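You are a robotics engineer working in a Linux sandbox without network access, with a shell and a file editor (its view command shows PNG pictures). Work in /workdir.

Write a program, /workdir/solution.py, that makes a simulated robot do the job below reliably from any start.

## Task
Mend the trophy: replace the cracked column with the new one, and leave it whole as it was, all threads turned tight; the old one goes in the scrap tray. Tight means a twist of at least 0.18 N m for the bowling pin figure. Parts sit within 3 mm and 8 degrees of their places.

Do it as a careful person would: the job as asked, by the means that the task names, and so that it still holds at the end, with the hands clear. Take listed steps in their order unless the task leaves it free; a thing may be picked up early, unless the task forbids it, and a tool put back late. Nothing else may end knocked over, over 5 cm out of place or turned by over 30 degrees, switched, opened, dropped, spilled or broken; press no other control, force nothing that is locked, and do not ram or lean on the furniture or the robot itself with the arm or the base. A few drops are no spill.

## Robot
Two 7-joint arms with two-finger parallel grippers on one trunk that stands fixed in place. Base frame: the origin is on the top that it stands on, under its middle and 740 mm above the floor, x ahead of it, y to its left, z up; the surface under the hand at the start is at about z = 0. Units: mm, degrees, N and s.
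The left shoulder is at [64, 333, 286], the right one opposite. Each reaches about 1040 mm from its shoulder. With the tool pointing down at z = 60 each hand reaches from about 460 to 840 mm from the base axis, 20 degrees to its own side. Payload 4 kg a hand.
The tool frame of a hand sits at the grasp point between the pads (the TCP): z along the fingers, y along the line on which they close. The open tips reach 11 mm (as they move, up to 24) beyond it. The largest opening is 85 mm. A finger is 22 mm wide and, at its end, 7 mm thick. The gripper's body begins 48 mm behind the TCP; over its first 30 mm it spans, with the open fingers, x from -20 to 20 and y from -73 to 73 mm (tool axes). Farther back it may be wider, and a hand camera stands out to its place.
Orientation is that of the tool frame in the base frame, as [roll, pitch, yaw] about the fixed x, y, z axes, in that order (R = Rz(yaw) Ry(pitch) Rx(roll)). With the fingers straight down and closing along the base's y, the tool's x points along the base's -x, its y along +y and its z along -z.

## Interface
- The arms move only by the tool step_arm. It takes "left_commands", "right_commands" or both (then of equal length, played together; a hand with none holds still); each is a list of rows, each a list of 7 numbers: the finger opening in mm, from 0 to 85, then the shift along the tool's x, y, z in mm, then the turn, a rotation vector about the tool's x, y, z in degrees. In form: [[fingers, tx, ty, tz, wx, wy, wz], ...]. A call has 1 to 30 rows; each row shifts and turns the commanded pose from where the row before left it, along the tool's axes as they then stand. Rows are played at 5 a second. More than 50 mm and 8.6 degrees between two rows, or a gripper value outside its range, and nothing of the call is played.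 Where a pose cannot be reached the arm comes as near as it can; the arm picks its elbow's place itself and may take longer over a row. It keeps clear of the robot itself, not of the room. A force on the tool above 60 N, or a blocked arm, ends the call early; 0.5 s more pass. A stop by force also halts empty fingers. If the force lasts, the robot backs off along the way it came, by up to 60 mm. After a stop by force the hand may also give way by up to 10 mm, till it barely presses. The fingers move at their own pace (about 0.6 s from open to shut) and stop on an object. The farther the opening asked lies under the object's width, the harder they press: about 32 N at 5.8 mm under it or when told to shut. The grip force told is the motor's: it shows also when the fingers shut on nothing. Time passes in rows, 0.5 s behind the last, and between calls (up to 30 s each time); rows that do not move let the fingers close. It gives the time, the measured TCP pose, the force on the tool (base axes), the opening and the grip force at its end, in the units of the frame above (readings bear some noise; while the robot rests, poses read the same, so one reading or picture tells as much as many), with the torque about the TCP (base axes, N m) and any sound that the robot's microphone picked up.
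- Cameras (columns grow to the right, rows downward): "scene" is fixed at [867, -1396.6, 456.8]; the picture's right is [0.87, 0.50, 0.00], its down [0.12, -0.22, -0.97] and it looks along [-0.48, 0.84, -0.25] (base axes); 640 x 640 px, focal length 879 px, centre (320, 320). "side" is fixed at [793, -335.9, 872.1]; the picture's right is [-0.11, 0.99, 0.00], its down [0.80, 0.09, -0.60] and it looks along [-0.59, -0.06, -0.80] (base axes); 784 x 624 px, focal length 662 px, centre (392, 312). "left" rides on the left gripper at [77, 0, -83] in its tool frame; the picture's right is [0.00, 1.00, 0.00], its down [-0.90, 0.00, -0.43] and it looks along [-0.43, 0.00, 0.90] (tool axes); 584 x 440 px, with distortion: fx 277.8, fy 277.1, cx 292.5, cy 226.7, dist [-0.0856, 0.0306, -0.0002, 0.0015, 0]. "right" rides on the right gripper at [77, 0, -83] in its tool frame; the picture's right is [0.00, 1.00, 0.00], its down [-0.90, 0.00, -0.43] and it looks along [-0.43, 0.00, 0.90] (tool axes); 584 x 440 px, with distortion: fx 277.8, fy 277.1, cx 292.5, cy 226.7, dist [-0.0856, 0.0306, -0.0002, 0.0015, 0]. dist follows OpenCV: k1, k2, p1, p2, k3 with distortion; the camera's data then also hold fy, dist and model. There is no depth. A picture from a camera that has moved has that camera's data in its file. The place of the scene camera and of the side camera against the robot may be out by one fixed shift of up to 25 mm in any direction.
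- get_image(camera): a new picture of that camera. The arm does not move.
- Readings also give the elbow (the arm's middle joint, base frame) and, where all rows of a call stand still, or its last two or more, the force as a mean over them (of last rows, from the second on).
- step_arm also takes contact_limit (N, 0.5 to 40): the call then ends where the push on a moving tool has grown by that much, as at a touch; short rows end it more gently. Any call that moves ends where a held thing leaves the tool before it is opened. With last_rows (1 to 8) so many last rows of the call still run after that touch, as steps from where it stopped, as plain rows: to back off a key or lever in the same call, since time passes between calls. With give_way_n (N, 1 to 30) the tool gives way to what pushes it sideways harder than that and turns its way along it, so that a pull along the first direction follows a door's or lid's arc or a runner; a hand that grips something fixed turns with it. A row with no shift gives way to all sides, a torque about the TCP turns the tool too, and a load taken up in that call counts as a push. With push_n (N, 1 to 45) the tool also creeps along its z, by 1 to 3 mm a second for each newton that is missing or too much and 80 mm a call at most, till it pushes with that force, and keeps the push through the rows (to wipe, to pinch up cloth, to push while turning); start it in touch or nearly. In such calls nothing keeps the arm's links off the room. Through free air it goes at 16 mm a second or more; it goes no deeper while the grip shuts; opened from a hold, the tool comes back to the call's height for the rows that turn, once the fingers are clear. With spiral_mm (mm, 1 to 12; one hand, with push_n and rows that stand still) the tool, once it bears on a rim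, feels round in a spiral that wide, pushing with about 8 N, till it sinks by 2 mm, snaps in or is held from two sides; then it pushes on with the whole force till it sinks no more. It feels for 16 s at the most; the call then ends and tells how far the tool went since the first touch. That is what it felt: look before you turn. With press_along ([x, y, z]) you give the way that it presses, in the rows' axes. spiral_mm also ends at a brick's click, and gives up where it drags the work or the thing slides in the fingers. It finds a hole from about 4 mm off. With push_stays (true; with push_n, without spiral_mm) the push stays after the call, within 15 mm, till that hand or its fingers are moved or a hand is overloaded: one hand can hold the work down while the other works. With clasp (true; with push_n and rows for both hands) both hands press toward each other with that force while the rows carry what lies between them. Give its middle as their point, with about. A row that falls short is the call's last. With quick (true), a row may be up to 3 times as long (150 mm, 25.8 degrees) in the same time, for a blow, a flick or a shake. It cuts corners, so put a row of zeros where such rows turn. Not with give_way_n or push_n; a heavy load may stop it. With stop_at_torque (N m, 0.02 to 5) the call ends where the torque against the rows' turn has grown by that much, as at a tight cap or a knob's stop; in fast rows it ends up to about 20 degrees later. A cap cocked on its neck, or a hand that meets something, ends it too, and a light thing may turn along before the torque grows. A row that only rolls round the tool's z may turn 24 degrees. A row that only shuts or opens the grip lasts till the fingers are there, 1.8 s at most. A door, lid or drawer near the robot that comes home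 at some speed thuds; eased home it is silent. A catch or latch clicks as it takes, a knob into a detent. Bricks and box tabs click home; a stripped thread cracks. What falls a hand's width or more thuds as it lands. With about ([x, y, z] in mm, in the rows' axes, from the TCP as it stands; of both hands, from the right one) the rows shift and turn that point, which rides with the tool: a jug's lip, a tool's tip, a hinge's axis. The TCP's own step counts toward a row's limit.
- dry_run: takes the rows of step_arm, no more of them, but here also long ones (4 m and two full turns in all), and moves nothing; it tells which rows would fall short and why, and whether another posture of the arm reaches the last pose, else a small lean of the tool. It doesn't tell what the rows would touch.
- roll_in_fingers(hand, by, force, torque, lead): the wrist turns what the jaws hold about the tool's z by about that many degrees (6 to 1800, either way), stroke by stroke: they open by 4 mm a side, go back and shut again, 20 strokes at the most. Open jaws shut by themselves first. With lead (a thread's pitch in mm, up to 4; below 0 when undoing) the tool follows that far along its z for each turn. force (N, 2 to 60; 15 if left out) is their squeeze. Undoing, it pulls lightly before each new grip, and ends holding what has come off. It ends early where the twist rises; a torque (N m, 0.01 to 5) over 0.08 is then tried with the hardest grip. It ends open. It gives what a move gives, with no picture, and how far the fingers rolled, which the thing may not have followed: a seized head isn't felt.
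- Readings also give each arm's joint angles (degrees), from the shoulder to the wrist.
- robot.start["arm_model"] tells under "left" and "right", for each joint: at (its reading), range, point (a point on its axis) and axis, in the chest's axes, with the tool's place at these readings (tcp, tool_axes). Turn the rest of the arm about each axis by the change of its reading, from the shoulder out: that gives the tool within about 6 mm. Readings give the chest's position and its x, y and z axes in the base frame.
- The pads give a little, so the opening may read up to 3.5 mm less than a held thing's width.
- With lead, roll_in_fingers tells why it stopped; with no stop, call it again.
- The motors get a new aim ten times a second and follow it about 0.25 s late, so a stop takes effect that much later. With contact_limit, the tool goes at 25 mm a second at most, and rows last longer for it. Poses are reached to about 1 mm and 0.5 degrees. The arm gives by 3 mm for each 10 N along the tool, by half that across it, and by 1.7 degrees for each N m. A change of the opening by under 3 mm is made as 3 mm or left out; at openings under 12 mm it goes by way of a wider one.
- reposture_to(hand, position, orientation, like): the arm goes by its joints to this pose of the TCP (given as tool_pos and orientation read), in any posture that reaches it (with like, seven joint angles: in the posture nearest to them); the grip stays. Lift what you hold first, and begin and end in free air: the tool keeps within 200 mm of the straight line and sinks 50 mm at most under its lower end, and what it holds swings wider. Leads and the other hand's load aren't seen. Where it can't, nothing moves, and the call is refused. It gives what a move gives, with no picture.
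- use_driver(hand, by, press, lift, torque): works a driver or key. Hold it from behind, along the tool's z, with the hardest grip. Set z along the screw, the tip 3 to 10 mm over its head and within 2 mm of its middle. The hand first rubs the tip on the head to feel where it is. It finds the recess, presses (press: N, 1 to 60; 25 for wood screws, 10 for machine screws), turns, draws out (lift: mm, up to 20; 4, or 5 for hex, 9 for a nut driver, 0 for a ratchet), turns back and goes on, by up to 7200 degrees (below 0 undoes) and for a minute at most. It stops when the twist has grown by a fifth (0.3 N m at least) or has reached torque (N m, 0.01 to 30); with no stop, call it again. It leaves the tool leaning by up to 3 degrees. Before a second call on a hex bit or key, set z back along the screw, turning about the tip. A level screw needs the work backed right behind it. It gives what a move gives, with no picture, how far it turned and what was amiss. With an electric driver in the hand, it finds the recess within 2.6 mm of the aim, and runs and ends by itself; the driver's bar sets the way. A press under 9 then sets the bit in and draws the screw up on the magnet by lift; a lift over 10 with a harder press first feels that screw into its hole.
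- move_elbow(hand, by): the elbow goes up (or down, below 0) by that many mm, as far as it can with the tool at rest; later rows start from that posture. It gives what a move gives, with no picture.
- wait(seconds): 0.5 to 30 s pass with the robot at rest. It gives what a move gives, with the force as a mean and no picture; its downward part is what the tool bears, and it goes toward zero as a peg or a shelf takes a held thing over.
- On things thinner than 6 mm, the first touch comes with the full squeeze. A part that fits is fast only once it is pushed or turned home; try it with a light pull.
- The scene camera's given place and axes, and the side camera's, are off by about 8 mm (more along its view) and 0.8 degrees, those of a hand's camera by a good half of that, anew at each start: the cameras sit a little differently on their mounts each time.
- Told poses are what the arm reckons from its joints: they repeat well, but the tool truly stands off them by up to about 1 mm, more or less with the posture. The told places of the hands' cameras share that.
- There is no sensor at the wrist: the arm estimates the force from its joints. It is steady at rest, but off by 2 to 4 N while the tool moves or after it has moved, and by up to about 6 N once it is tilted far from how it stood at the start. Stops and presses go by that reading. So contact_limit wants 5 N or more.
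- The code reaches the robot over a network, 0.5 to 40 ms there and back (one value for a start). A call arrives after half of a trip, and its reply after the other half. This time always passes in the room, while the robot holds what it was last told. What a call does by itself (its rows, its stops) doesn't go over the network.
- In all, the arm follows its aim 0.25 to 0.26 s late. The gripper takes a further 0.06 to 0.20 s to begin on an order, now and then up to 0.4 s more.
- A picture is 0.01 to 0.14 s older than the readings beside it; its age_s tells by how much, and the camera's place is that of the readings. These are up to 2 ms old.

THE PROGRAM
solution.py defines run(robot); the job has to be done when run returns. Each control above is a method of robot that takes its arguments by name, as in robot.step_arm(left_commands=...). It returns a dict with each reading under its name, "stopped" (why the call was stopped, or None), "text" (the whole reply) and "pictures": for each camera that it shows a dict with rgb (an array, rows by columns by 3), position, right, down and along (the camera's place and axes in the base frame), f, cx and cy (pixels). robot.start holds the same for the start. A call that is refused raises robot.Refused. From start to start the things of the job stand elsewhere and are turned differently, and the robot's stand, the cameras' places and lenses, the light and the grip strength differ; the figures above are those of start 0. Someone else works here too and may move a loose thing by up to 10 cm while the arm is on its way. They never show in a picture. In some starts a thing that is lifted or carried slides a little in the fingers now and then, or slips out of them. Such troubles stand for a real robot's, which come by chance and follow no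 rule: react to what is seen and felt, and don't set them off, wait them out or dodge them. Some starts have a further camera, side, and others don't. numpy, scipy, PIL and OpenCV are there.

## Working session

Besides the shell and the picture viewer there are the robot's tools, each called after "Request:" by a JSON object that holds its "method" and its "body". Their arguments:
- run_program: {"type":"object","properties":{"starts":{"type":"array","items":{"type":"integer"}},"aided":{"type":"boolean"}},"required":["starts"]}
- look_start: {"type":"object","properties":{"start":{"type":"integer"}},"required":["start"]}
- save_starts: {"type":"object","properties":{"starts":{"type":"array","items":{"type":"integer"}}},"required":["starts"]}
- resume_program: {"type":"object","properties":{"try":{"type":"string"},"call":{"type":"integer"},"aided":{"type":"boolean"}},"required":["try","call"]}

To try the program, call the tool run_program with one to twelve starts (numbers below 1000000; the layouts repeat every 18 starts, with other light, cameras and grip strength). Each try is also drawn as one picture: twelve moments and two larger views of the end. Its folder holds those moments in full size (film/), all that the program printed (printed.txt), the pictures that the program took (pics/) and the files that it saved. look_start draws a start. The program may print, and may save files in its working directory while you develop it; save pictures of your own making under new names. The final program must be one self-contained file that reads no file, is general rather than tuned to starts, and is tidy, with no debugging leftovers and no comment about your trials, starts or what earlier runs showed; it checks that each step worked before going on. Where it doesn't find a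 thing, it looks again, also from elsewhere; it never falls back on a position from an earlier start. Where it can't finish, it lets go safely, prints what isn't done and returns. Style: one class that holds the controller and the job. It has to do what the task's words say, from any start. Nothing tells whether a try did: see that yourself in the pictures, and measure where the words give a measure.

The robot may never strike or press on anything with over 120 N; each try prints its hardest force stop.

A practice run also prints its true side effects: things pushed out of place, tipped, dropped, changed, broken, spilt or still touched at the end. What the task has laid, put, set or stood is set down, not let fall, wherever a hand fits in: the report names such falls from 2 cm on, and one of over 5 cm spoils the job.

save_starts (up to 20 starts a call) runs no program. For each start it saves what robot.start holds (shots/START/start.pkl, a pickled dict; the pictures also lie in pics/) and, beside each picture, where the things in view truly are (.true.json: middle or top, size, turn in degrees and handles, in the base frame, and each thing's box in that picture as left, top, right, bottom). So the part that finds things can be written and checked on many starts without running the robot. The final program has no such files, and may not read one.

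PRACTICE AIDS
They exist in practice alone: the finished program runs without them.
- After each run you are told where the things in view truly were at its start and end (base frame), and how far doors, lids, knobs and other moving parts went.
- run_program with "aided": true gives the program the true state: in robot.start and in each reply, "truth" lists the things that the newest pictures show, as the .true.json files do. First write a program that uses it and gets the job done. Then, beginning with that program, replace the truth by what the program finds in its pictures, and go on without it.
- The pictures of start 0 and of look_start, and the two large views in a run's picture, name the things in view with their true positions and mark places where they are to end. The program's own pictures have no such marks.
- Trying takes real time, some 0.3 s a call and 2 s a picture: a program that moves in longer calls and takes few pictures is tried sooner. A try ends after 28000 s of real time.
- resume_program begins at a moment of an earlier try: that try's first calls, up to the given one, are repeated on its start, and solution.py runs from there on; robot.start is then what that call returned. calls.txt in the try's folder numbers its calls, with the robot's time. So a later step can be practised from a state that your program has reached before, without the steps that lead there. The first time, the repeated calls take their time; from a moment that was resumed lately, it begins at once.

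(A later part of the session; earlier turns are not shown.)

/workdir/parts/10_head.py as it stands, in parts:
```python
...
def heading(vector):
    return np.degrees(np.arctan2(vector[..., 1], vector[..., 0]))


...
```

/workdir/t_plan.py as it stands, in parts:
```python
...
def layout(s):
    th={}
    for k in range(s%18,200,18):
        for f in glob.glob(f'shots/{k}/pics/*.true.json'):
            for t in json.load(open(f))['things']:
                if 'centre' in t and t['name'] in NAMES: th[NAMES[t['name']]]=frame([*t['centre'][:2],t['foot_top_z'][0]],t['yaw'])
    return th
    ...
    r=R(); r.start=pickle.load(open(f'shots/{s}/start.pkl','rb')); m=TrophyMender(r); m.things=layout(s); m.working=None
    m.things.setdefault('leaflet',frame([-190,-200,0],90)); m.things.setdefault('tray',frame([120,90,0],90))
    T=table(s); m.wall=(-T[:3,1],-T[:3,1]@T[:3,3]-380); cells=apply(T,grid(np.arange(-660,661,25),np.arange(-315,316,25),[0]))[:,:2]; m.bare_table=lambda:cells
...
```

```bash
cd /workdir; cat lib.py body.py mont.py summ.py; ls runs; ls shots/0 shots/0/pics; cat shots/0/pics/*scene.true.json | head -80
```

```text
import numpy as np, pickle, time
from scipy.spatial.transform import Rotation as Rot
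np.set_printoptions(precision=2, suppress=True, linewidth=160)
def rotm(axis, ang):
    x, y, z = axis
    K = np.array([[0, -z, y], [z, 0, -x], [-y, x, 0]])
    ang = np.asarray(ang)[..., None, None]
    return np.eye(3) + np.sin(ang) * K + (1 - np.cos(ang)) * (K @ K)
def tool(yaw, tilt=0, roll=0):
    "tool x (camera side) heads toward yaw; tilt>0 swings the fingers toward the camera side"
    return Rot.from_euler('xyz', [180 + roll, -tilt, yaw], degrees=True).as_matrix()
def zero_model(start, hand):
    m = start['arm_model'][hand]; c = np.array(start['chest position'])
    R = np.eye(3); t = np.zeros(3); P = []; A = []
    for i in range(7):
        a = np.array(m['axis'][i]); a /= np.linalg.norm(a); p = np.array(m['point'][i])
        P.append(R @ p + t + c); A.append(R @ a)
        Ri = rotm(a, -np.radians(m['at'][i])); t = t + R @ (p - Ri @ p); R = R @ Ri
    return dict(P=np.array(P), A=np.array(A), tcp=R @ np.array(m['tcp']) + t + c, R=R @ np.array(m['tool_axes']).T, lim=np.array(m['range']))
def fk(m, q):
    q = np.radians(np.atleast_2d(q)); n = len(q)
    R = np.tile(np.eye(3), (n, 1, 1)); t = np.zeros((n, 3)); Rs = []; ts = []
    for i in range(7):
        Ri = rotm(m['A'][i], q[:, i]); p = m['P'][i]
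        t = t + np.einsum('nij,nj->ni', R, p - Ri @ p); R = R @ Ri
        Rs.append(R); ts.append(t)
    return np.stack(Rs, 1), np.stack(ts, 1), R @ m['tcp'] + t, R @ m['R']
def ik(m, p, Rt, q0, it=40):
    q = np.array(np.atleast_2d(q0), float)
    for _ in range(it):
        Rs, ts, tp, tR = fk(m, q)
        e = np.c_[(p - tp), 300 * Rot.from_matrix(Rt @ tR.transpose(0, 2, 1)).as_rotvec()]
        a = np.einsum('nkij,kj->nki', Rs, m['A']); o = np.einsum('nkij,kj->nki', Rs, m['P']) + ts
        J = np.concatenate([np.cross(a, tp[:, None] - o), 300 * a], 2)
        dq = np.einsum('nki,ni->nk', J, np.linalg.solve(J.transpose(0, 2, 1) @ J + 100 * np.eye(6), e[..., None])[..., 0])
        dq *= np.minimum(1, 0.4 / (np.abs(dq).max(1, keepdims=True) + 1e-9))
        q = np.clip(q + np.degrees(dq), m['lim'][:, 0], m['lim'][:, 1])
    return q, np.linalg.norm(e, axis=1)
class Dev:
    def __init__(s, robot):
        s.r = robot; s.last = robot.start; s.gap = {h: 85 for h in ('left', 'right')}; s.n = 0
        st = robot.start if 'arm_model' in robot.start else pickle.load(open('/workdir/shots/0/start.pkl', 'rb'))
        s.m = {h: zero_model(st, h) for h in s.gap}
        if 'clock' not in s.last: s.call('wait', seconds=0.5)
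        s.truth = {}; s.note(robot.start)
    def note(s, r):
        for t in r.get('truth') or []:
            if 'centre' in t: s.truth[t['name']] = t
    def call(s, name, **k):
        r = getattr(s.r, name)(**k)
        if 'clock' in r: s.last = r
        if hasattr(s, 'truth'): s.note(r)
        return r
    def show(s, tag, h, r=None):
        r = r or s.last
        extra = {k: v for k, v in r.items() if not k.startswith(('left_', 'right_', 'chest')) and k not in ('text', 'pictures', 'truth', 'clock') and v is not None and 'joints allow' not in k}
        print(tag, 't', r.get('clock'), *[r.get(f'{h}_{k}') for k in ('tool_pos', 'orientation', 'wrist_force', 'moment', 'finger_gap', 'grip_force', 'joint angles')], extra, flush=True)
    def pose(s, h):
        return np.array(s.last[h + '_tool_pos']), Rot.from_euler('xyz', s.last[h + '_orientation'], degrees=True).as_matrix()
    def rows(s, h, p, R, step=45, turn=8, start=None):
        p0, R0 = start or s.pose(h)
        w = Rot.from_matrix(R0.T @ R).as_rotvec(degrees=True); d = np.array(p) - p0
        n = int(max(1, np.ceil(np.linalg.norm(d) / step), np.ceil(np.linalg.norm(w) / turn)))
        out = []
        for i in range(n):
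            Ri = R0 @ Rot.from_rotvec(w * i / n, degrees=True).as_matrix()
            out.append([s.gap[h], *map(float, Ri.T @ d / n), *map(float, w / n)])
        return out
    def move(s, h, p, R=None, gap=None, step=45, turn=8, **k):
        if gap is not None: s.gap[h] = gap
        rows = s.rows(h, p, s.pose(h)[1] if R is None else R, step, turn)
        for i in range(0, len(rows), 30):
            r = s.call('step_arm', **{h + '_commands': rows[i:i + 30]}, **k)
            if r['stopped']: break
        return r
    def grip(s, h, gap, n=1):
        s.gap[h] = gap
        return s.call('step_arm', **{h + '_commands': [[gap, 0, 0, 0, 0, 0, 0]] * n})
    def seed(s, h, p, R):
        m = s.m[h]; w = np.array(p) - 310 * R[:, 2] - m['P'][1]
        az = np.degrees(np.arctan2(w[1], w[0])); d = min(np.linalg.norm(w), 730)
        q4 = 180 - np.degrees(np.arccos((421**2 + 314**2 - d * d) / (2 * 421 * 314)))
        q2 = np.degrees(np.arctan2(np.hypot(w[0], w[1]), w[2]) - np.arccos((421**2 + d * d - 314**2) / (2 * 421 * d)))
        yaw = np.degrees(np.arctan2(R[1, 0], R[0, 0])); sg = m['A'][0][2]
        return [sg * az, q2, 0, q4, 0, 180 - q2 - q4, sg * ((yaw - az + 180) % 360 - 180)]
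    def repost(s, h, p, R):
        q, e = ik(s.m[h], np.array(p, float), R, s.seed(h, p, R))
        print('like', q[0], e)
        return s.call('reposture_to', hand=h, position=list(map(float, p)), orientation=list(map(float, Rot.from_matrix(R).as_euler('xyz', degrees=True))), like=list(map(float, q[0])))
    def pic(s, cam, tag=None):
        r = s.call('get_image', camera=cam); p = r['pictures'][cam]; s.n += 1
        pickle.dump(dict(pic=p, cam=cam, read={k: v for k, v in s.last.items() if k not in ('pictures', 'arm_model')}, truth=r.get('truth')), open(f'p{s.n:03d}_{tag or cam}.pkl', 'wb'))
        return p
from lib import *
import cv2, json, glob
def project(c, X):
    X = np.atleast_2d(X) - c['position']; Rm = np.array([c['right'], c['down'], c['along']]); Y = X @ Rm.T
    x, y = Y[:, 0] / Y[:, 2], Y[:, 1] / Y[:, 2]
    if 'dist' in c:
        k1, k2, p1, p2, k3 = c['dist']; r2 = x * x + y * y; g = 1 + k1 * r2 + k2 * r2 ** 2 + k3 * r2 ** 3
        x, y = x * g + 2 * p1 * x * y + p2 * (r2 + 2 * x * x), y * g + p1 * (r2 + 2 * y * y) + 2 * p2 * x * y
    return np.c_[c['f'] * x + c['cx'], c.get('fy', c['f']) * y + c['cy']], Y[:, 2]
def chain(a, b, ra, rb=None, n=None):
    a, b = np.array(a, float), np.array(b, float); rb = rb or ra
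    n = n or int(np.ceil(np.linalg.norm(b - a) / (1.3 * min(ra, rb)))) + 1
    t = np.linspace(0, 1, n)[:, None]
    return np.c_[a + (b - a) * t, ra + (rb - ra) * t]
def arm_spheres(m):
    P = m['P']; s = np.sign(P[0][1]); y = np.array([0, s, 0.]); z = np.array([0, 0, 1.])
    L = {0: [chain(P[0], P[1] - 26 * y, 46, 48)],
         1: [chain(P[1] + 30 * y, P[2] - 60 * z + 4 * y, 50, 40), chain(P[2] - 40 * z, P[2], 44)],
         2: [chain(P[2], P[3] + 26 * y, 46, 48)],
         3: [chain(P[3] - 30 * y, P[4] - 60 * z, 48, 36), chain(P[4] - 30 * z, P[4], 36)],
         4: [chain(P[4], P[5] + 28 * y, 36, 38)],
         5: [chain(P[5] - 28 * y, P[5] + 100 * z, 38, 36)]}
    return {k: np.vstack(v) for k, v in L.items()}
HAND = np.vstack([chain([0, 0, -205], [0, 0, -105], 42), chain([52, -30, -150], [52, 30, -150], 20), chain([40, 0, -105], [77, 0, -88], 12), [[80, 0, -90, 21]], [[-48, 0, -100, 24]],
                  chain([0, -45, -70], [0, 45, -70], 26), chain([0, 54, -45], [0, 48, 0], 17, 13), chain([0, -54, -45], [0, -48, 0], 17, 13)])
POLE = np.vstack([[[0, 0, 15, 52], [0, 0, 65, 45]], chain([45, 0, 112], [-80, 0, 112], 34), chain([0, 0, 130], [-165, 0, 680], 22), chain([-165, 0, 680], [-160, 0, 880], 24), chain([-120, -50, 900], [-120, 50, 900], 50)])
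def world_spheres(m, q):
    Rs, ts, p, R = fk(m, q); out = [chain([*m['P'][0][:2], 20], m['P'][0], 47)]
    for k, S in arm_spheres(m).items(): out.append(np.c_[S[:, :3] @ Rs[0, k].T + ts[0, k], S[:, 3]])
    out.append(np.c_[HAND[:, :3] @ R[0].T + p[0], HAND[:, 3]])
    return np.vstack(out)
def draw(im, c, S, col, k=1):
    uv, z = project(c, S[:, :3])
    for (u, v), zz, r in zip(uv, z, S[:, 3]):
        if zz > r and abs(u) < 3000 and abs(v) < 3000: cv2.circle(im, (int(u * k), int(v * k)), int(c['f'] * r / zz * k), col, 1, cv2.LINE_AA)
def fixcam(s, name, c):
    from scipy.optimize import least_squares
    th = [t for t in json.load(open(f'shots/{s}/pics/000_{name}.true.json'))['things'] if t['name'] in ('column', 'scrap tray', 'marble tier', 'bowling pin figure', 'column ring') and 'centre' in t and 'box' in t]
    H, W = c['rgb'].shape[:2]; th = [t for t in th if min(t['box']) > 1 and t['box'][2] < W - 1 and t['box'][3] < H - 1]
    X = np.array([t['centre'] for t in th]); U = np.array([[(t['box'][0] + t['box'][2]) / 2, (t['box'][1] + t['box'][3]) / 2] for t in th])
    def mk(x):
        R = Rot.from_rotvec(x[3:], degrees=True).as_matrix(); return dict(c, position=c['position'] + x[:3], right=R @ c['right'], down=R @ c['down'], along=R @ c['along'])
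    x = least_squares(lambda x: np.r_[(project(mk(x), X)[0] - U).ravel() / 1.5, x[:3] / 15, x[3:] / 0.5], np.zeros(6)).x
    return mk(x)
if __name__ == '__main__':
    from mont import mont
    ims = []
    for s, name in ((7, 'scene'), (13, 'side'), (9, 'side'), (29, 'scene'), (17, 'scene'), (15, 'side')):
        d = pickle.load(open(f'shots/{s}/start.pkl', 'rb')); c = fixcam(s, name, d['pictures'][name]); im = c['rgb'][:, :, ::-1].copy()
        for h in ('left', 'right'): draw(im, c, world_spheres(zero_model(d, h), d[h + '_joint angles']), (0, 0, 255))
        draw(im, c, POLE, (0, 255, 255)); ims.append(im[:, 70:710] if name == 'side' else im)
    mont(ims, 'v/a.png', 3)
import cv2,sys,numpy as np
def mont(files,out,cols=3,w=None):
    ims=[cv2.imread(f) if isinstance(f,str) else f for f in files]
    ims=[i for i in ims if i is not None]
    if w: ims=[cv2.resize(i,(w,int(i.shape[0]*w/i.shape[1])),interpolation=cv2.INTER_AREA if w<i.shape[1] else cv2.INTER_CUBIC) for i in ims]
    H=max(i.shape[0] for i in ims);W=max(i.shape[1] for i in ims)
    rows=(len(ims)+cols-1)//cols
    M=np.zeros((rows*H,cols*W,3),np.uint8)
    for k,i in enumerate(ims):
        M[k//cols*H:k//cols*H+i.shape[0],k%cols*W:k%cols*W+i.shape[1]]=i
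    cv2.imwrite(out,M)
if __name__=='__main__':
    mont(sys.argv[4:],sys.argv[1],int(sys.argv[2]),int(sys.argv[3]) or None)
import pickle,json,glob,sys,os
import numpy as np
for s in map(int,sys.argv[1:]):
    d=pickle.load(open(f'shots/{s}/start.pkl','rb'))
    th={}
    for f in glob.glob(f'shots/{s}/pics/*.true.json'):
        for t in json.load(open(f))['things']:
            if 'centre' in t: th[t['name']]=t
    print('=====',s,list(d['pictures']), 'L',d['left_tool_pos'],d['left_orientation'],'R',d['right_tool_pos'],d['right_orientation'], d['chest position'])
    for c,p in d['pictures'].items():
        print('   cam',c,p['position'],p['along'],p['f'],p['rgb'].shape)
    for n,t in th.items(): print('  ',n,t['centre'],t['size'],t['yaw'],t['foot_top_z'])
002_start0
004_start6
005_start6
006_start6
007_start6
008_start6
009_start6
shots/0:
pics
start.pkl

shots/0/pics:
000_left.json
000_left.png
000_left.true.json
000_right.json
000_right.png
000_right.true.json
000_scene.json
000_scene.png
000_scene.true.json
000_side.json
000_side.png
000_side.true.json
{"time_s": 0.0, "things": [{"name": "trophy base", "centre": [203.0, -285.0, 86.0], "size": [105.0, 105.0, 172.0], "yaw": -81.0, "tilt": 0, "foot_top_z": [0.0, 173.0], "box": [269, 355, 357, 403]}, {"name": "column ring", "centre": [203.0, -285.0, 38.0], "size": [54.0, 54.0, 8.0], "yaw": -81.0, "tilt": 0, "foot_top_z": [34.0, 42.0], "box": [296, 361, 331, 373]}, {"name": "column", "centre": [398.0, -311.0, 38.0], "size": [42.0, 42.0, 75.0], "yaw": -107.0, "tilt": 0, "foot_top_z": [0.0, 75.0], "box": [407, 362, 439, 422]}, {"name": "marble tier", "centre": [203.0, -285.0, 125.0], "size": [56.0, 56.0, 16.0], "yaw": -81.0, "tilt": 0, "foot_top_z": [117.0, 133.0], "box": [290, 302, 338, 322]}, {"name": "trophy riser",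 "centre": [203.0, -285.0, 147.0], "size": [40.0, 40.0, 28.0], "yaw": -81.0, "tilt": 0, "foot_top_z": [133.0, 161.0], "box": [301, 289, 327, 309]}, {"name": "bowling pin figure", "centre": [203.0, -285.0, 207.0], "size": [34.0, 34.0, 92.0], "yaw": -81.0, "tilt": 0, "foot_top_z": [161.0, 253.0], "box": [303, 227, 325, 290]}, {"name": "cracked column", "centre": [203.0, -285.0, 79.0], "size": [42.0, 42.0, 75.0], "yaw": -81.0, "tilt": 0, "foot_top_z": [42.0, 117.0], "box": [300, 319, 328, 367]}, {"name": "scrap tray", "top": [467.0, -580.0, 4.0], "size": [128.0, 108.0], "yaw": -45.0}, {"name": "trophy leaflet", "centre": [434.0, -50.0, 133.0], "size": [420.0, 193.0, 265.0], "yaw": -35.0, "tilt": 0, "foot_top_z": [0.0, 265.0], "box": [392, 195, 640, 423]}, {"name": "scrap tray", "centre": [467.0, -580.0, 18.0], "size": [140.0, 120.0, 35.0], "yaw": -45.0, "tilt": 0, "foot_top_z": [0.0, 35.0], "box": [318, 446, 456, 536]}]}
```

View /workdir/start0/pics/000_scene.png

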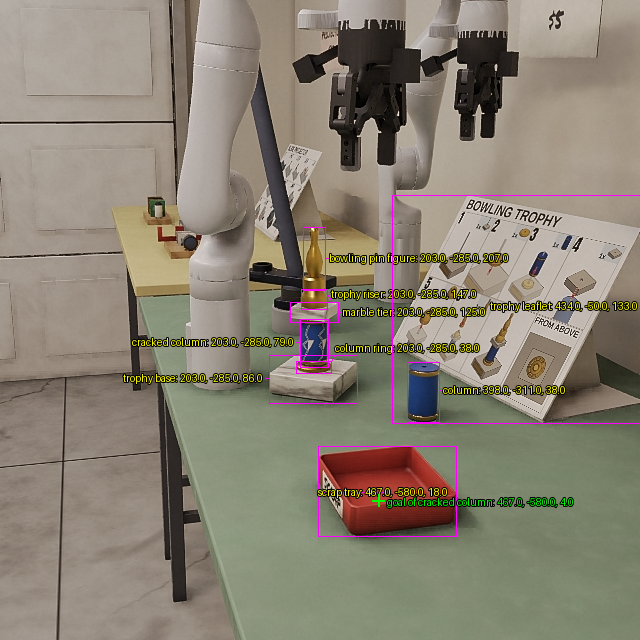

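View /workdir/start0/pics/000_side.png

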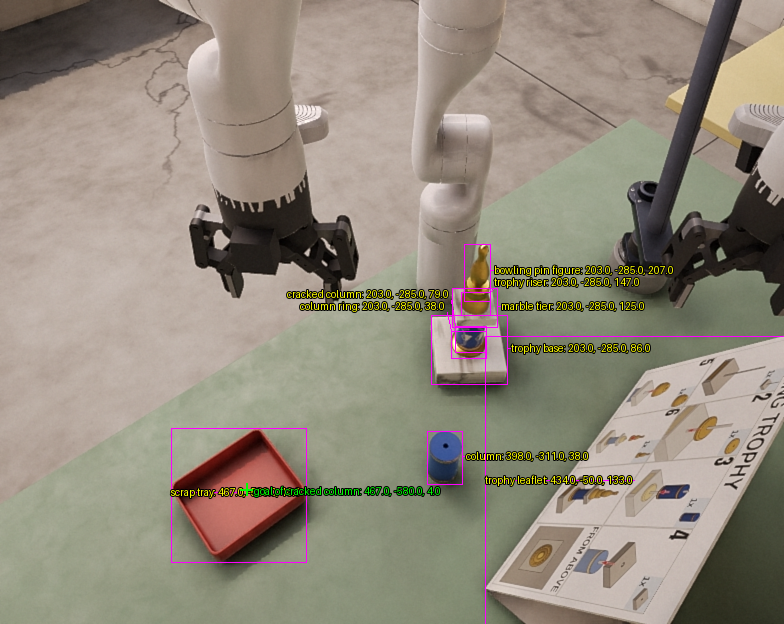

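```bash
cd /workdir; python3 t_plan.py $(seq 0 17); python3 - <<'E'
from t_plan import *
for s in range(18):
    th=layout(s); print(s, {k:(int(v[0,3]),int(v[1,3]),int(heading(v[:3,0]))) for k,v in th.items() if k in ('base','new column','tray','leaflet')})
E
```

```text
== layout 0 ('right', np.float64(-125.0), np.float64(125.0)) | fig>asi r t0 s37>-10 @343,-435| ris>asi r t-20 s6>14 @184,-452| tie>asi r t-20 s-8>-15 @113,-134| cra>tra r t-20 s6>-0 | new>rod r t-20 s-5>6 | tie>rod r t-20 s-15>-8 | ris>rod r t-20 s-0>6 | fig>rod r t0 s5>37  time 2
== layout 1 ('right', np.float64(-125.0), np.float64(125.0)) | fig>asi r t0 s-2>-15 @166,60| ris>asi r t-20 s-2>-7 @166,-470| tie>asi r t-20 s-2>30 @-29,-169| cra>tra r t-20 s-2>0 | new>rod r t-20 s5>-2 | tie>rod r t-20 s30>-2 | ris>rod r t-20 s-7>-2 | fig>rod r t0 s0>-2  time 2
== layout 2 ('right', np.float64(-125.0), np.float64(125.0)) | fig>asi r t0 s4>-8 @290,-629| ris>asi r t-10 s4>7 @166,-576| tie>asi r t-10 s34>8 @555,-399| cra>tra r t-10 s4>-0 | new>rod r t-30 s1>4 | tie>rod r t-10 s8>34 | ris>rod r t-10 s7>4 | fig>rod r t0 s7>4  time 2
== layout 3 ('right', np.float64(-125.0), np.float64(125.0)) | fig>asi r t0 s-38>-3 @431,-311| ris>asi r t-20 s6>30 @-29,-169| tie>asi r t-20 s-23>1 @148,-488| cra>tra r t-20 s6>0 | new>rod r t-20 s-6>6 | tie>rod r t-20 s1>-23 | ris>rod r t-20 s30>6 | fig>rod r t0 s-3>-38  time 2
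== layout 4 ('right', np.float64(-85.0), np.float64(85.0)) | fig>asi r t0 s43>8 @265,-65| ris>asi r t-20 s-2>11 @240,-490| tie>asi r t-20 s12>32 @165,-165| cra>tra r t-20 s-2>-4 | new>rod l t-20 s7>120 | tie>rod r t-20 s32>12 | ris>rod r t-20 s-3>-2 | fig>rod r t0 s-7>43  time 2
== layout 5 ('right', np.float64(-125.0), np.float64(125.0)) | fig>asi r t0 s5>-0 @307,-470| ris>asi r t-20 s5>30 @-29,-169| tie>asi r t-20 s-39>-7 @166,-470| cra>tra r t-20 s5>-0 | new>rod r t-20 s-3>5 | tie>rod r t-20 s-7>-39 | ris>rod r t-20 s30>5 | fig>rod r t0 s-0>5  time 2
== layout 6 ('left', np.float64(-125.0), np.float64(125.0)) | fig>asi l t0 s6>-25 @15,-165| ris>asi l t0 s6>11 @265,-265| tie>asi l t10 s-24>-12 @215,-390| cra>tra r t0 s6>-5 | new>rod l t0 s-4>6 | tie>rod l t10 s-12>-24 | ris>rod l t0 s-4>6 | fig>rod l t0 s-10>6  time 2
== layout 7 ('left', np.float64(-125.0), np.float64(125.0)) | fig>asi l t0 s2>3 @225,5| ris>asi l t-10 s2>-0 @325,330| tie>asi l t-20 s-12>-5 @200,430| cra>tra l t-20 s2>21 | new>rod r t0 s8>-1 | tie>rod r t20 s41>-46 | ris>rod r t10 s7>-1 | fig>rod l t0 s3>2  time 2
== layout 8 ('left', np.float64(-125.0), np.float64(125.0)) | fig>asi l t0 s-7>0 @275,-45| ris>asi l t0 s-7>-12 @150,-95| tie>asi r t0 s0>14 @225,330FAIL no hand can take the cracked column time 1
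== layout 9 ('left', np.float64(-125.0), np.float64(125.0)) | fig>asi l t0 s30>-3 @275,5| ris>asi l t-20 s-0>12 @175,455| tie>asi l t-20 s-15>-30 @-25,180| cra>tra l t-20 s-0>5 | new>rod r t0 s-44>-88 | tie>rod r t0 s21>107 | ris>rod r t20 s23>2 | fig>rod l t0 s-3>30  time 2
== layout 10 ('right', np.float64(-125.0), np.float64(125.0)) | fig>asi r t0 s3>9 @131,96| ris>asi r t-10 s3>-7 @378,-293| tie>asi r t-10 s-41>-12 @166,-10| cra>tra r t0 s3>0 | new>rod r t-10 s-0>3 | tie>rod r t-10 s-12>-41 | ris>rod r t-10 s-7>3 | fig>rod r t0 s-6>3  time 2
== layout 11 ('right', np.float64(-125.0), np.float64(125.0)) | fig>asi r t0 s3>13 @413,-222| ris>asi r t0 s3>-0 @484,-329| tie>asi r t-10 s-42>-15 @-135,-134| cra>tra r t-10 s3>2 | new>rod r t-20 s53>3 | tie>rod r t-10 s-15>-42 | ris>rod r t0 s-0>3 | fig>rod r t0 s-2>3  time 2
== layout 12 ('right', np.float64(-125.0), np.float64(125.0)) | fig>asi r t0 s-7>-3 @265,-640| ris>asi r t-10 s-7>-9 @265,-165| tie>asi r t-20 s-21>11 @115,-490| cra>tra r t-20 s-7>-4 | new>rod r t-30 s6>-7 | tie>rod r t-20 s11>-21 | ris>rod r t-10 s6>-7 | fig>rod r t0 s-3>-7  time 2
== layout 13 ('left', np.float64(-125.0), np.float64(125.0)) | fig>asi l t0 s7>-6 @370,-95| ris>asi r t0 s7>-12 @270,330| tie>asi r t-10 s7>-32 @270,-195| cra>tra r t0 s7>-4 | new>rod r t0 s0>7 | tie>rod l t-10 s-22>36 | ris>rod r t0 s3>7 | fig>rod l t0 s-6>7  time 2
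== layout 14 ('right', np.float64(-125.0), np.float64(125.0)) | fig>asi r t0 s-6>-4 @272,-647| ris>asi r t-10 s-6>11 @148,-594| tie>asi r t-20 s-36>-11 @237,-293| cra>tra r t0 s-6>-0 | new>rod r t0 s6>-6 | tie>rod r t-20 s-11>-36 | ris>rod r t-10 s-3>-6 | fig>rod r t0 s-4>-6  time 2
== layout 15 ('right', np.float64(-125.0), np.float64(125.0)) | fig>asi r t0 s-4>-12 @166,-10| ris>asi r t-10 s-4>9 @237,-116| tie>asi r t-10 s-4>0 @201,-576| cra>tra r t0 s-4>0 | new>rod r t0 s-7>-4 | tie>rod r t-10 s0>-4 | ris>rod r t-10 s-5>-4 | fig>rod r t0 s-12>-4  time 2
== layout 16 ('left', np.float64(-125.0), np.float64(125.0)) | fig>asi l t0 s-6>1 @270,-45| ris>asi l t-20 s-5>-6 @195,430| tie>asi l t-10 s-20>-11 @145,-95| cra>tra r t0 s-1>-4 FAIL no hand can take the new column time 1
== layout 17 ('left', np.float64(-125.0), np.float64(125.0)) | fig>asi l t0 s-1>-4 @345,-95| ris>asi r t0 s6>-14 @245,305| tie>asi r t10 s36>50 @-30,180| cra>tra r t-10 s6>1 | new>rod r t0 s-6>6 | tie>rod r t10 s50>36 | ris>rod r t0 s1>6 | fig>rod l t0 s-4>-1  time 2
0 {'base': (203, -285, -81), 'new column': (398, -311, -106), 'leaflet': (434, -50, -35), 'tray': (467, -580, -45)}
1 {'base': (199, -241, -59), 'new column': (293, -404, 106), 'tray': (396, -509, -45), 'leaflet': (430, -141, -37)}
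2 {'base': (269, -378, -69), 'new column': (192, -273, 84), 'tray': (415, -508, -43), 'leaflet': (357, -131, -53)}
3 {'base': (163, -233, -70), 'new column': (253, -390, -173), 'leaflet': (345, -13, -28), 'tray': (396, -509, -45)}
4 {'base': (198, -332, 102), 'new column': (28, -108, 168)}
5 {'base': (185, -232, -2), 'new column': (378, -344, -81), 'leaflet': (382, -126, -43), 'tray': (467, -580, -45)}
6 {'base': (194, -59, 175), 'new column': (155, -179, 66), 'tray': (130, 190, 89)}
7 {'base': (179, 210, -148), 'new column': (29, 96, -3), 'leaflet': (499, 185, -106), 'tray': (120, -190, -89)}
8 {'base': (186, 169, -104), 'new column': (25, 163, -174), 'leaflet': (415, 282, -99)}
9 {'base': (124, 194, -80), 'new column': (145, -6, 46), 'leaflet': (427, 268, -79), 'tray': (120, -140, -89)}
10 {'base': (235, -156, -87), 'new column': (295, -409, -94), 'leaflet': (451, -49, -48), 'tray': (396, -509, -45)}
11 {'base': (211, -182, -88), 'new column': (2, -149, -92), 'tray': (325, -438, -45), 'leaflet': (258, 81, -40)}
12 {'base': (226, -362, 57), 'new column': (128, -246, -18)}
13 {'base': (204, 183, -99), 'new column': (-4, 135, -157), 'leaflet': (449, 217, -109), 'tray': (159, -44, -59)}
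14 {'base': (265, -462, -69), 'new column': (380, -361, 59), 'tray': (467, -580, -45), 'leaflet': (453, -171, -59)}
15 {'base': (288, -286, -83), 'new column': (347, -554, -150), 'leaflet': (455, -88, -59), 'tray': (439, -406, -39)}
16 {'base': (204, 207, -151), 'new column': (61, 119, -150), 'leaflet': (454, 209, -79)}
17 {'base': (151, 142, -65), 'new column': (239, 3, -124), 'leaflet': (467, 252, -85), 'tray': (169, -138, -69)}
```

```bash
cd /workdir; cat t_top.py | head -40; ls v
```

```text
from body import *
from mont import mont
ims=[]
for s in (0,2,4,6,7,9,12,13,14,15,16,17):
    d = pickle.load(open(f'shots/{s}/start.pkl', 'rb'))
    gx,gy=np.meshgrid(np.arange(1000,-800,-4.),np.arange(1000,-1100,-4.),indexing='ij');X=np.c_[gx.ravel(),gy.ravel(),0*gx.ravel()]
    out=np.zeros(gx.shape+(3,),np.uint8);done=np.zeros(gx.shape,bool)
    for name in ('left','right','side','scene'):
        c=d['pictures'][name]; c=fixcam(s,name,c) if name[0]=='s' else c
        uv,z=project(c,X); Y=(X-c['position']); ok=(z>0)&(z/np.linalg.norm(Y,axis=1)>0.6); uv[~ok]=-9
        im=cv2.remap(c['rgb'][:,:,::-1].copy(),uv[:,0].reshape(gx.shape).astype('f4'),uv[:,1].reshape(gx.shape).astype('f4'),cv2.INTER_LINEAR)
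        g=(im[...,1]>im[...,2]*1.04+2)&(im[...,1]>im[...,0]+2)
        put=(~done)&(g|(out.sum(2)==0)); out[put]=im[put]; done|=g
    P=lambda x,y:(int((1000-y)/4),int((1000-x)/4))
    for x,y in ((60,330),(60,-330),(0,0)): cv2.circle(out,P(x,y),12,(0,0,255),2)
    for f in glob.glob(f'shots/{s}/pics/*.true.json'):
        for t in json.load(open(f))['things']:
            if t['name'] in ('trophy leaflet','trophy base','scrap tray','column') and 'centre' in t:
                R=rotm([0,0,1],np.radians(t['yaw']))[:2,:2]; c=np.array([[1,1],[1,-1],[-1,-1],[-1,1]])*t['size'][:2]/2@R.T+t['centre'][:2]
                cv2.polylines(out,[np.array([P(*a) for a in c])],True,(0,255,255),1)
    cv2.putText(out,str(s),(5,30),0,1,(255,255,255),2); ims.append(out)
mont(ims,'v/a.png',4,480)
a.png
b.png
```

```bash
cd /workdir; python3 t_top.py; python3 mont.py v/b.png 4 480 shots/8/pics/000_scene.png shots/16/pics/000_scene.png shots/4/pics/000_scene.png shots/12/pics/000_scene.png shots/7/pics/000_scene.png shots/13/pics/000_scene.png shots/11/pics/000_scene.png shots/6/pics/000_scene.png
```

```text
(no output)
```

View /workdir/v/a.png

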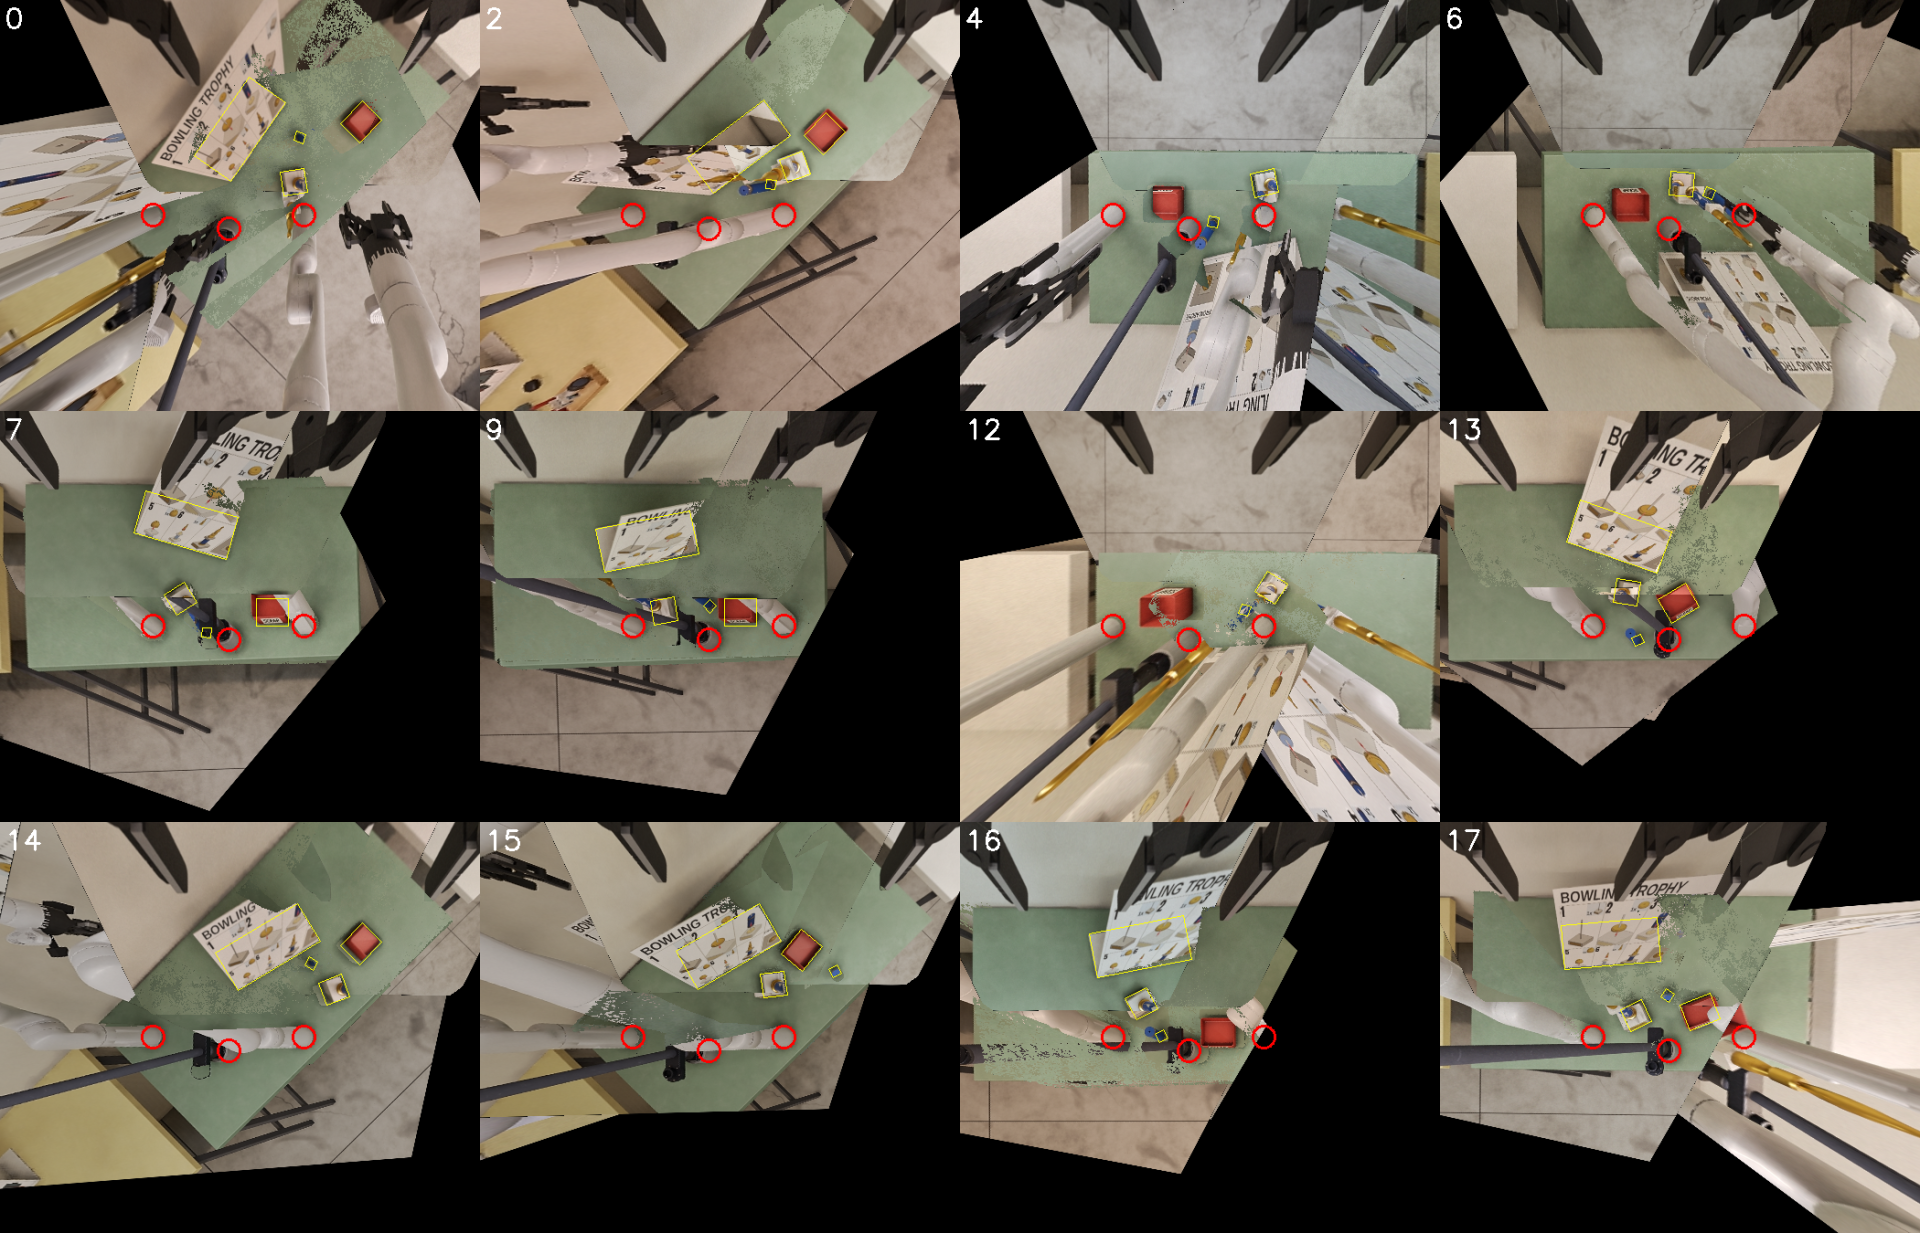

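View /workdir/v/b.png

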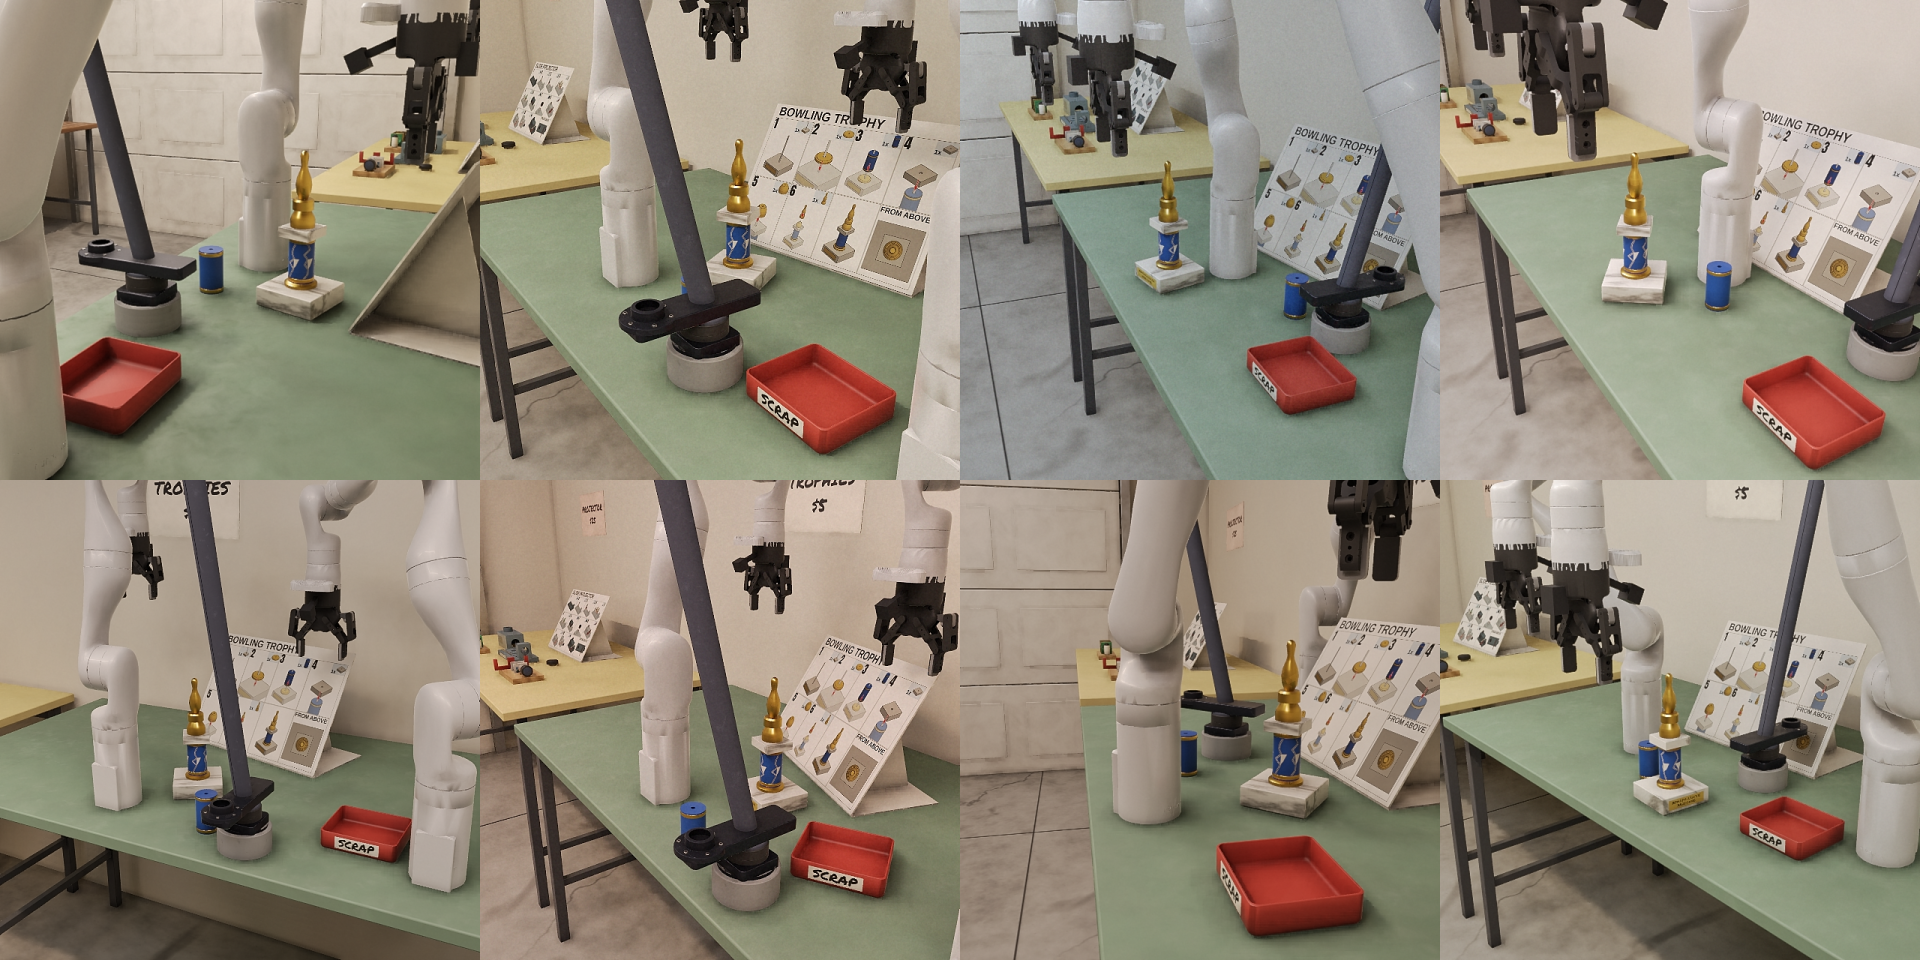

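```bash
cd /workdir; sed -i "s/m.things.setdefault('tray',frame(\[120,90,0\],90))/m.things.setdefault('tray',frame([120,90 if s%18 in (4,12) else -150,0],90))/" t_plan.py; python3 t_plan.py 8 16; grep -l "scrap tray" shots/{8,16,26,34,4,12,22,30}/pics/*.true.json; cat shots/8/pics/000_scene.true.json | python3 -c "
import json,sys
for t in json.load(sys.stdin)['things']: print(t)"
```

```text
== layout 8 ('left', np.float64(-125.0), np.float64(125.0)) | fig>asi l t0 s-7>-2 @275,-20| ris>asi l t0 s-7>-12 @400,-45| tie>asi r t0 s0>14 @225,330| cra>tra r t-10 s0>1 | new>rod r t0 s17>0 | tie>rod r t0 s14>0 | ris>rod r t0 s5>0 | fig>rod l t0 s-2>-7  time 2
== layout 16 ('left', np.float64(-125.0), np.float64(125.0)) | fig>asi l t0 s-6>-5 @270,30| ris>asi l t-20 s-5>-6 @195,430| tie>asi l t-10 s-20>1 @295,-95| cra>tra l t-10 s-5>-6 | new>rod r t0 s0>-1 | tie>rod r t-10 s-15>-46 | ris>rod r t20 s25>-1 | fig>rod l t0 s-5>-6  time 2
shots/8/pics/000_left.true.json
shots/8/pics/000_right.true.json
shots/8/pics/000_scene.true.json
shots/8/pics/000_side.true.json
shots/16/pics/000_left.true.json
shots/16/pics/000_right.true.json
shots/16/pics/000_scene.true.json
shots/16/pics/000_side.true.json
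shots/26/pics/000_left.true.json
shots/26/pics/000_right.true.json
shots/26/pics/000_scene.true.json
shots/26/pics/000_side.true.json
shots/34/pics/000_left.true.json
shots/34/pics/000_right.true.json
shots/34/pics/000_scene.true.json
shots/34/pics/000_side.true.json
shots/4/pics/000_left.true.json
shots/4/pics/000_right.true.json
shots/4/pics/000_scene.true.json
shots/4/pics/000_side.true.json
shots/12/pics/000_left.true.json
shots/12/pics/000_right.true.json
shots/12/pics/000_scene.true.json
shots/12/pics/000_side.true.json
shots/22/pics/000_left.true.json
shots/22/pics/000_right.true.json
shots/22/pics/000_scene.true.json
shots/22/pics/000_side.true.json
shots/30/pics/000_left.true.json
shots/30/pics/000_right.true.json
shots/30/pics/000_scene.true.json
shots/30/pics/000_side.true.json
{'name': 'trophy base', 'centre': [186.0, 169.0, 86.0], 'size': [105.0, 105.0, 172.0], 'yaw': -104.0, 'tilt': 0, 'foot_top_z': [0.0, 173.0], 'box': [342, 362, 459, 428]}
{'name': 'column ring', 'centre': [186.0, 169.0, 38.0], 'size': [54.0, 54.0, 8.0], 'yaw': -104.0, 'tilt': 0, 'foot_top_z': [34.0, 42.0], 'box': [379, 370, 423, 387]}
{'name': 'column', 'centre': [25.0, 163.0, 38.0], 'size': [42.0, 42.0, 75.0], 'yaw': -174.0, 'tilt': 0, 'foot_top_z': [0.0, 75.0], 'box': [265, 327, 299, 393]}
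{'name': 'marble tier', 'centre': [186.0, 169.0, 125.0], 'size': [56.0, 56.0, 16.0], 'yaw': -104.0, 'tilt': 0, 'foot_top_z': [117.0, 133.0], 'box': [371, 297, 436, 324]}
{'name': 'trophy riser', 'centre': [186.0, 169.0, 147.0], 'size': [40.0, 40.0, 28.0], 'yaw': -104.0, 'tilt': 0, 'foot_top_z': [133.0, 161.0], 'box': [387, 281, 421, 306]}
{'name': 'bowling pin figure', 'centre': [186.0, 169.0, 207.0], 'size': [34.0, 34.0, 92.0], 'yaw': -104.0, 'tilt': 0, 'foot_top_z': [161.0, 253.0], 'box': [390, 201, 419, 282]}
{'name': 'cracked column', 'centre': [186.0, 169.0, 79.0], 'size': [42.0, 42.0, 75.0], 'yaw': -104.0, 'tilt': 0, 'foot_top_z': [42.0, 117.0], 'box': [384, 319, 421, 379]}
{'name': 'scrap tray', 'top': [70.0, -190.0, 4.0], 'size': [128.0, 108.0], 'yaw': -90.0}
{'name': 'trophy leaflet', 'centre': [415.0, 282.0, 133.0], 'size': [420.0, 193.0, 265.0], 'yaw': -99.0, 'tilt': 0, 'foot_top_z': [0.0, 265.0], 'box': [464, 214, 640, 491]}
```

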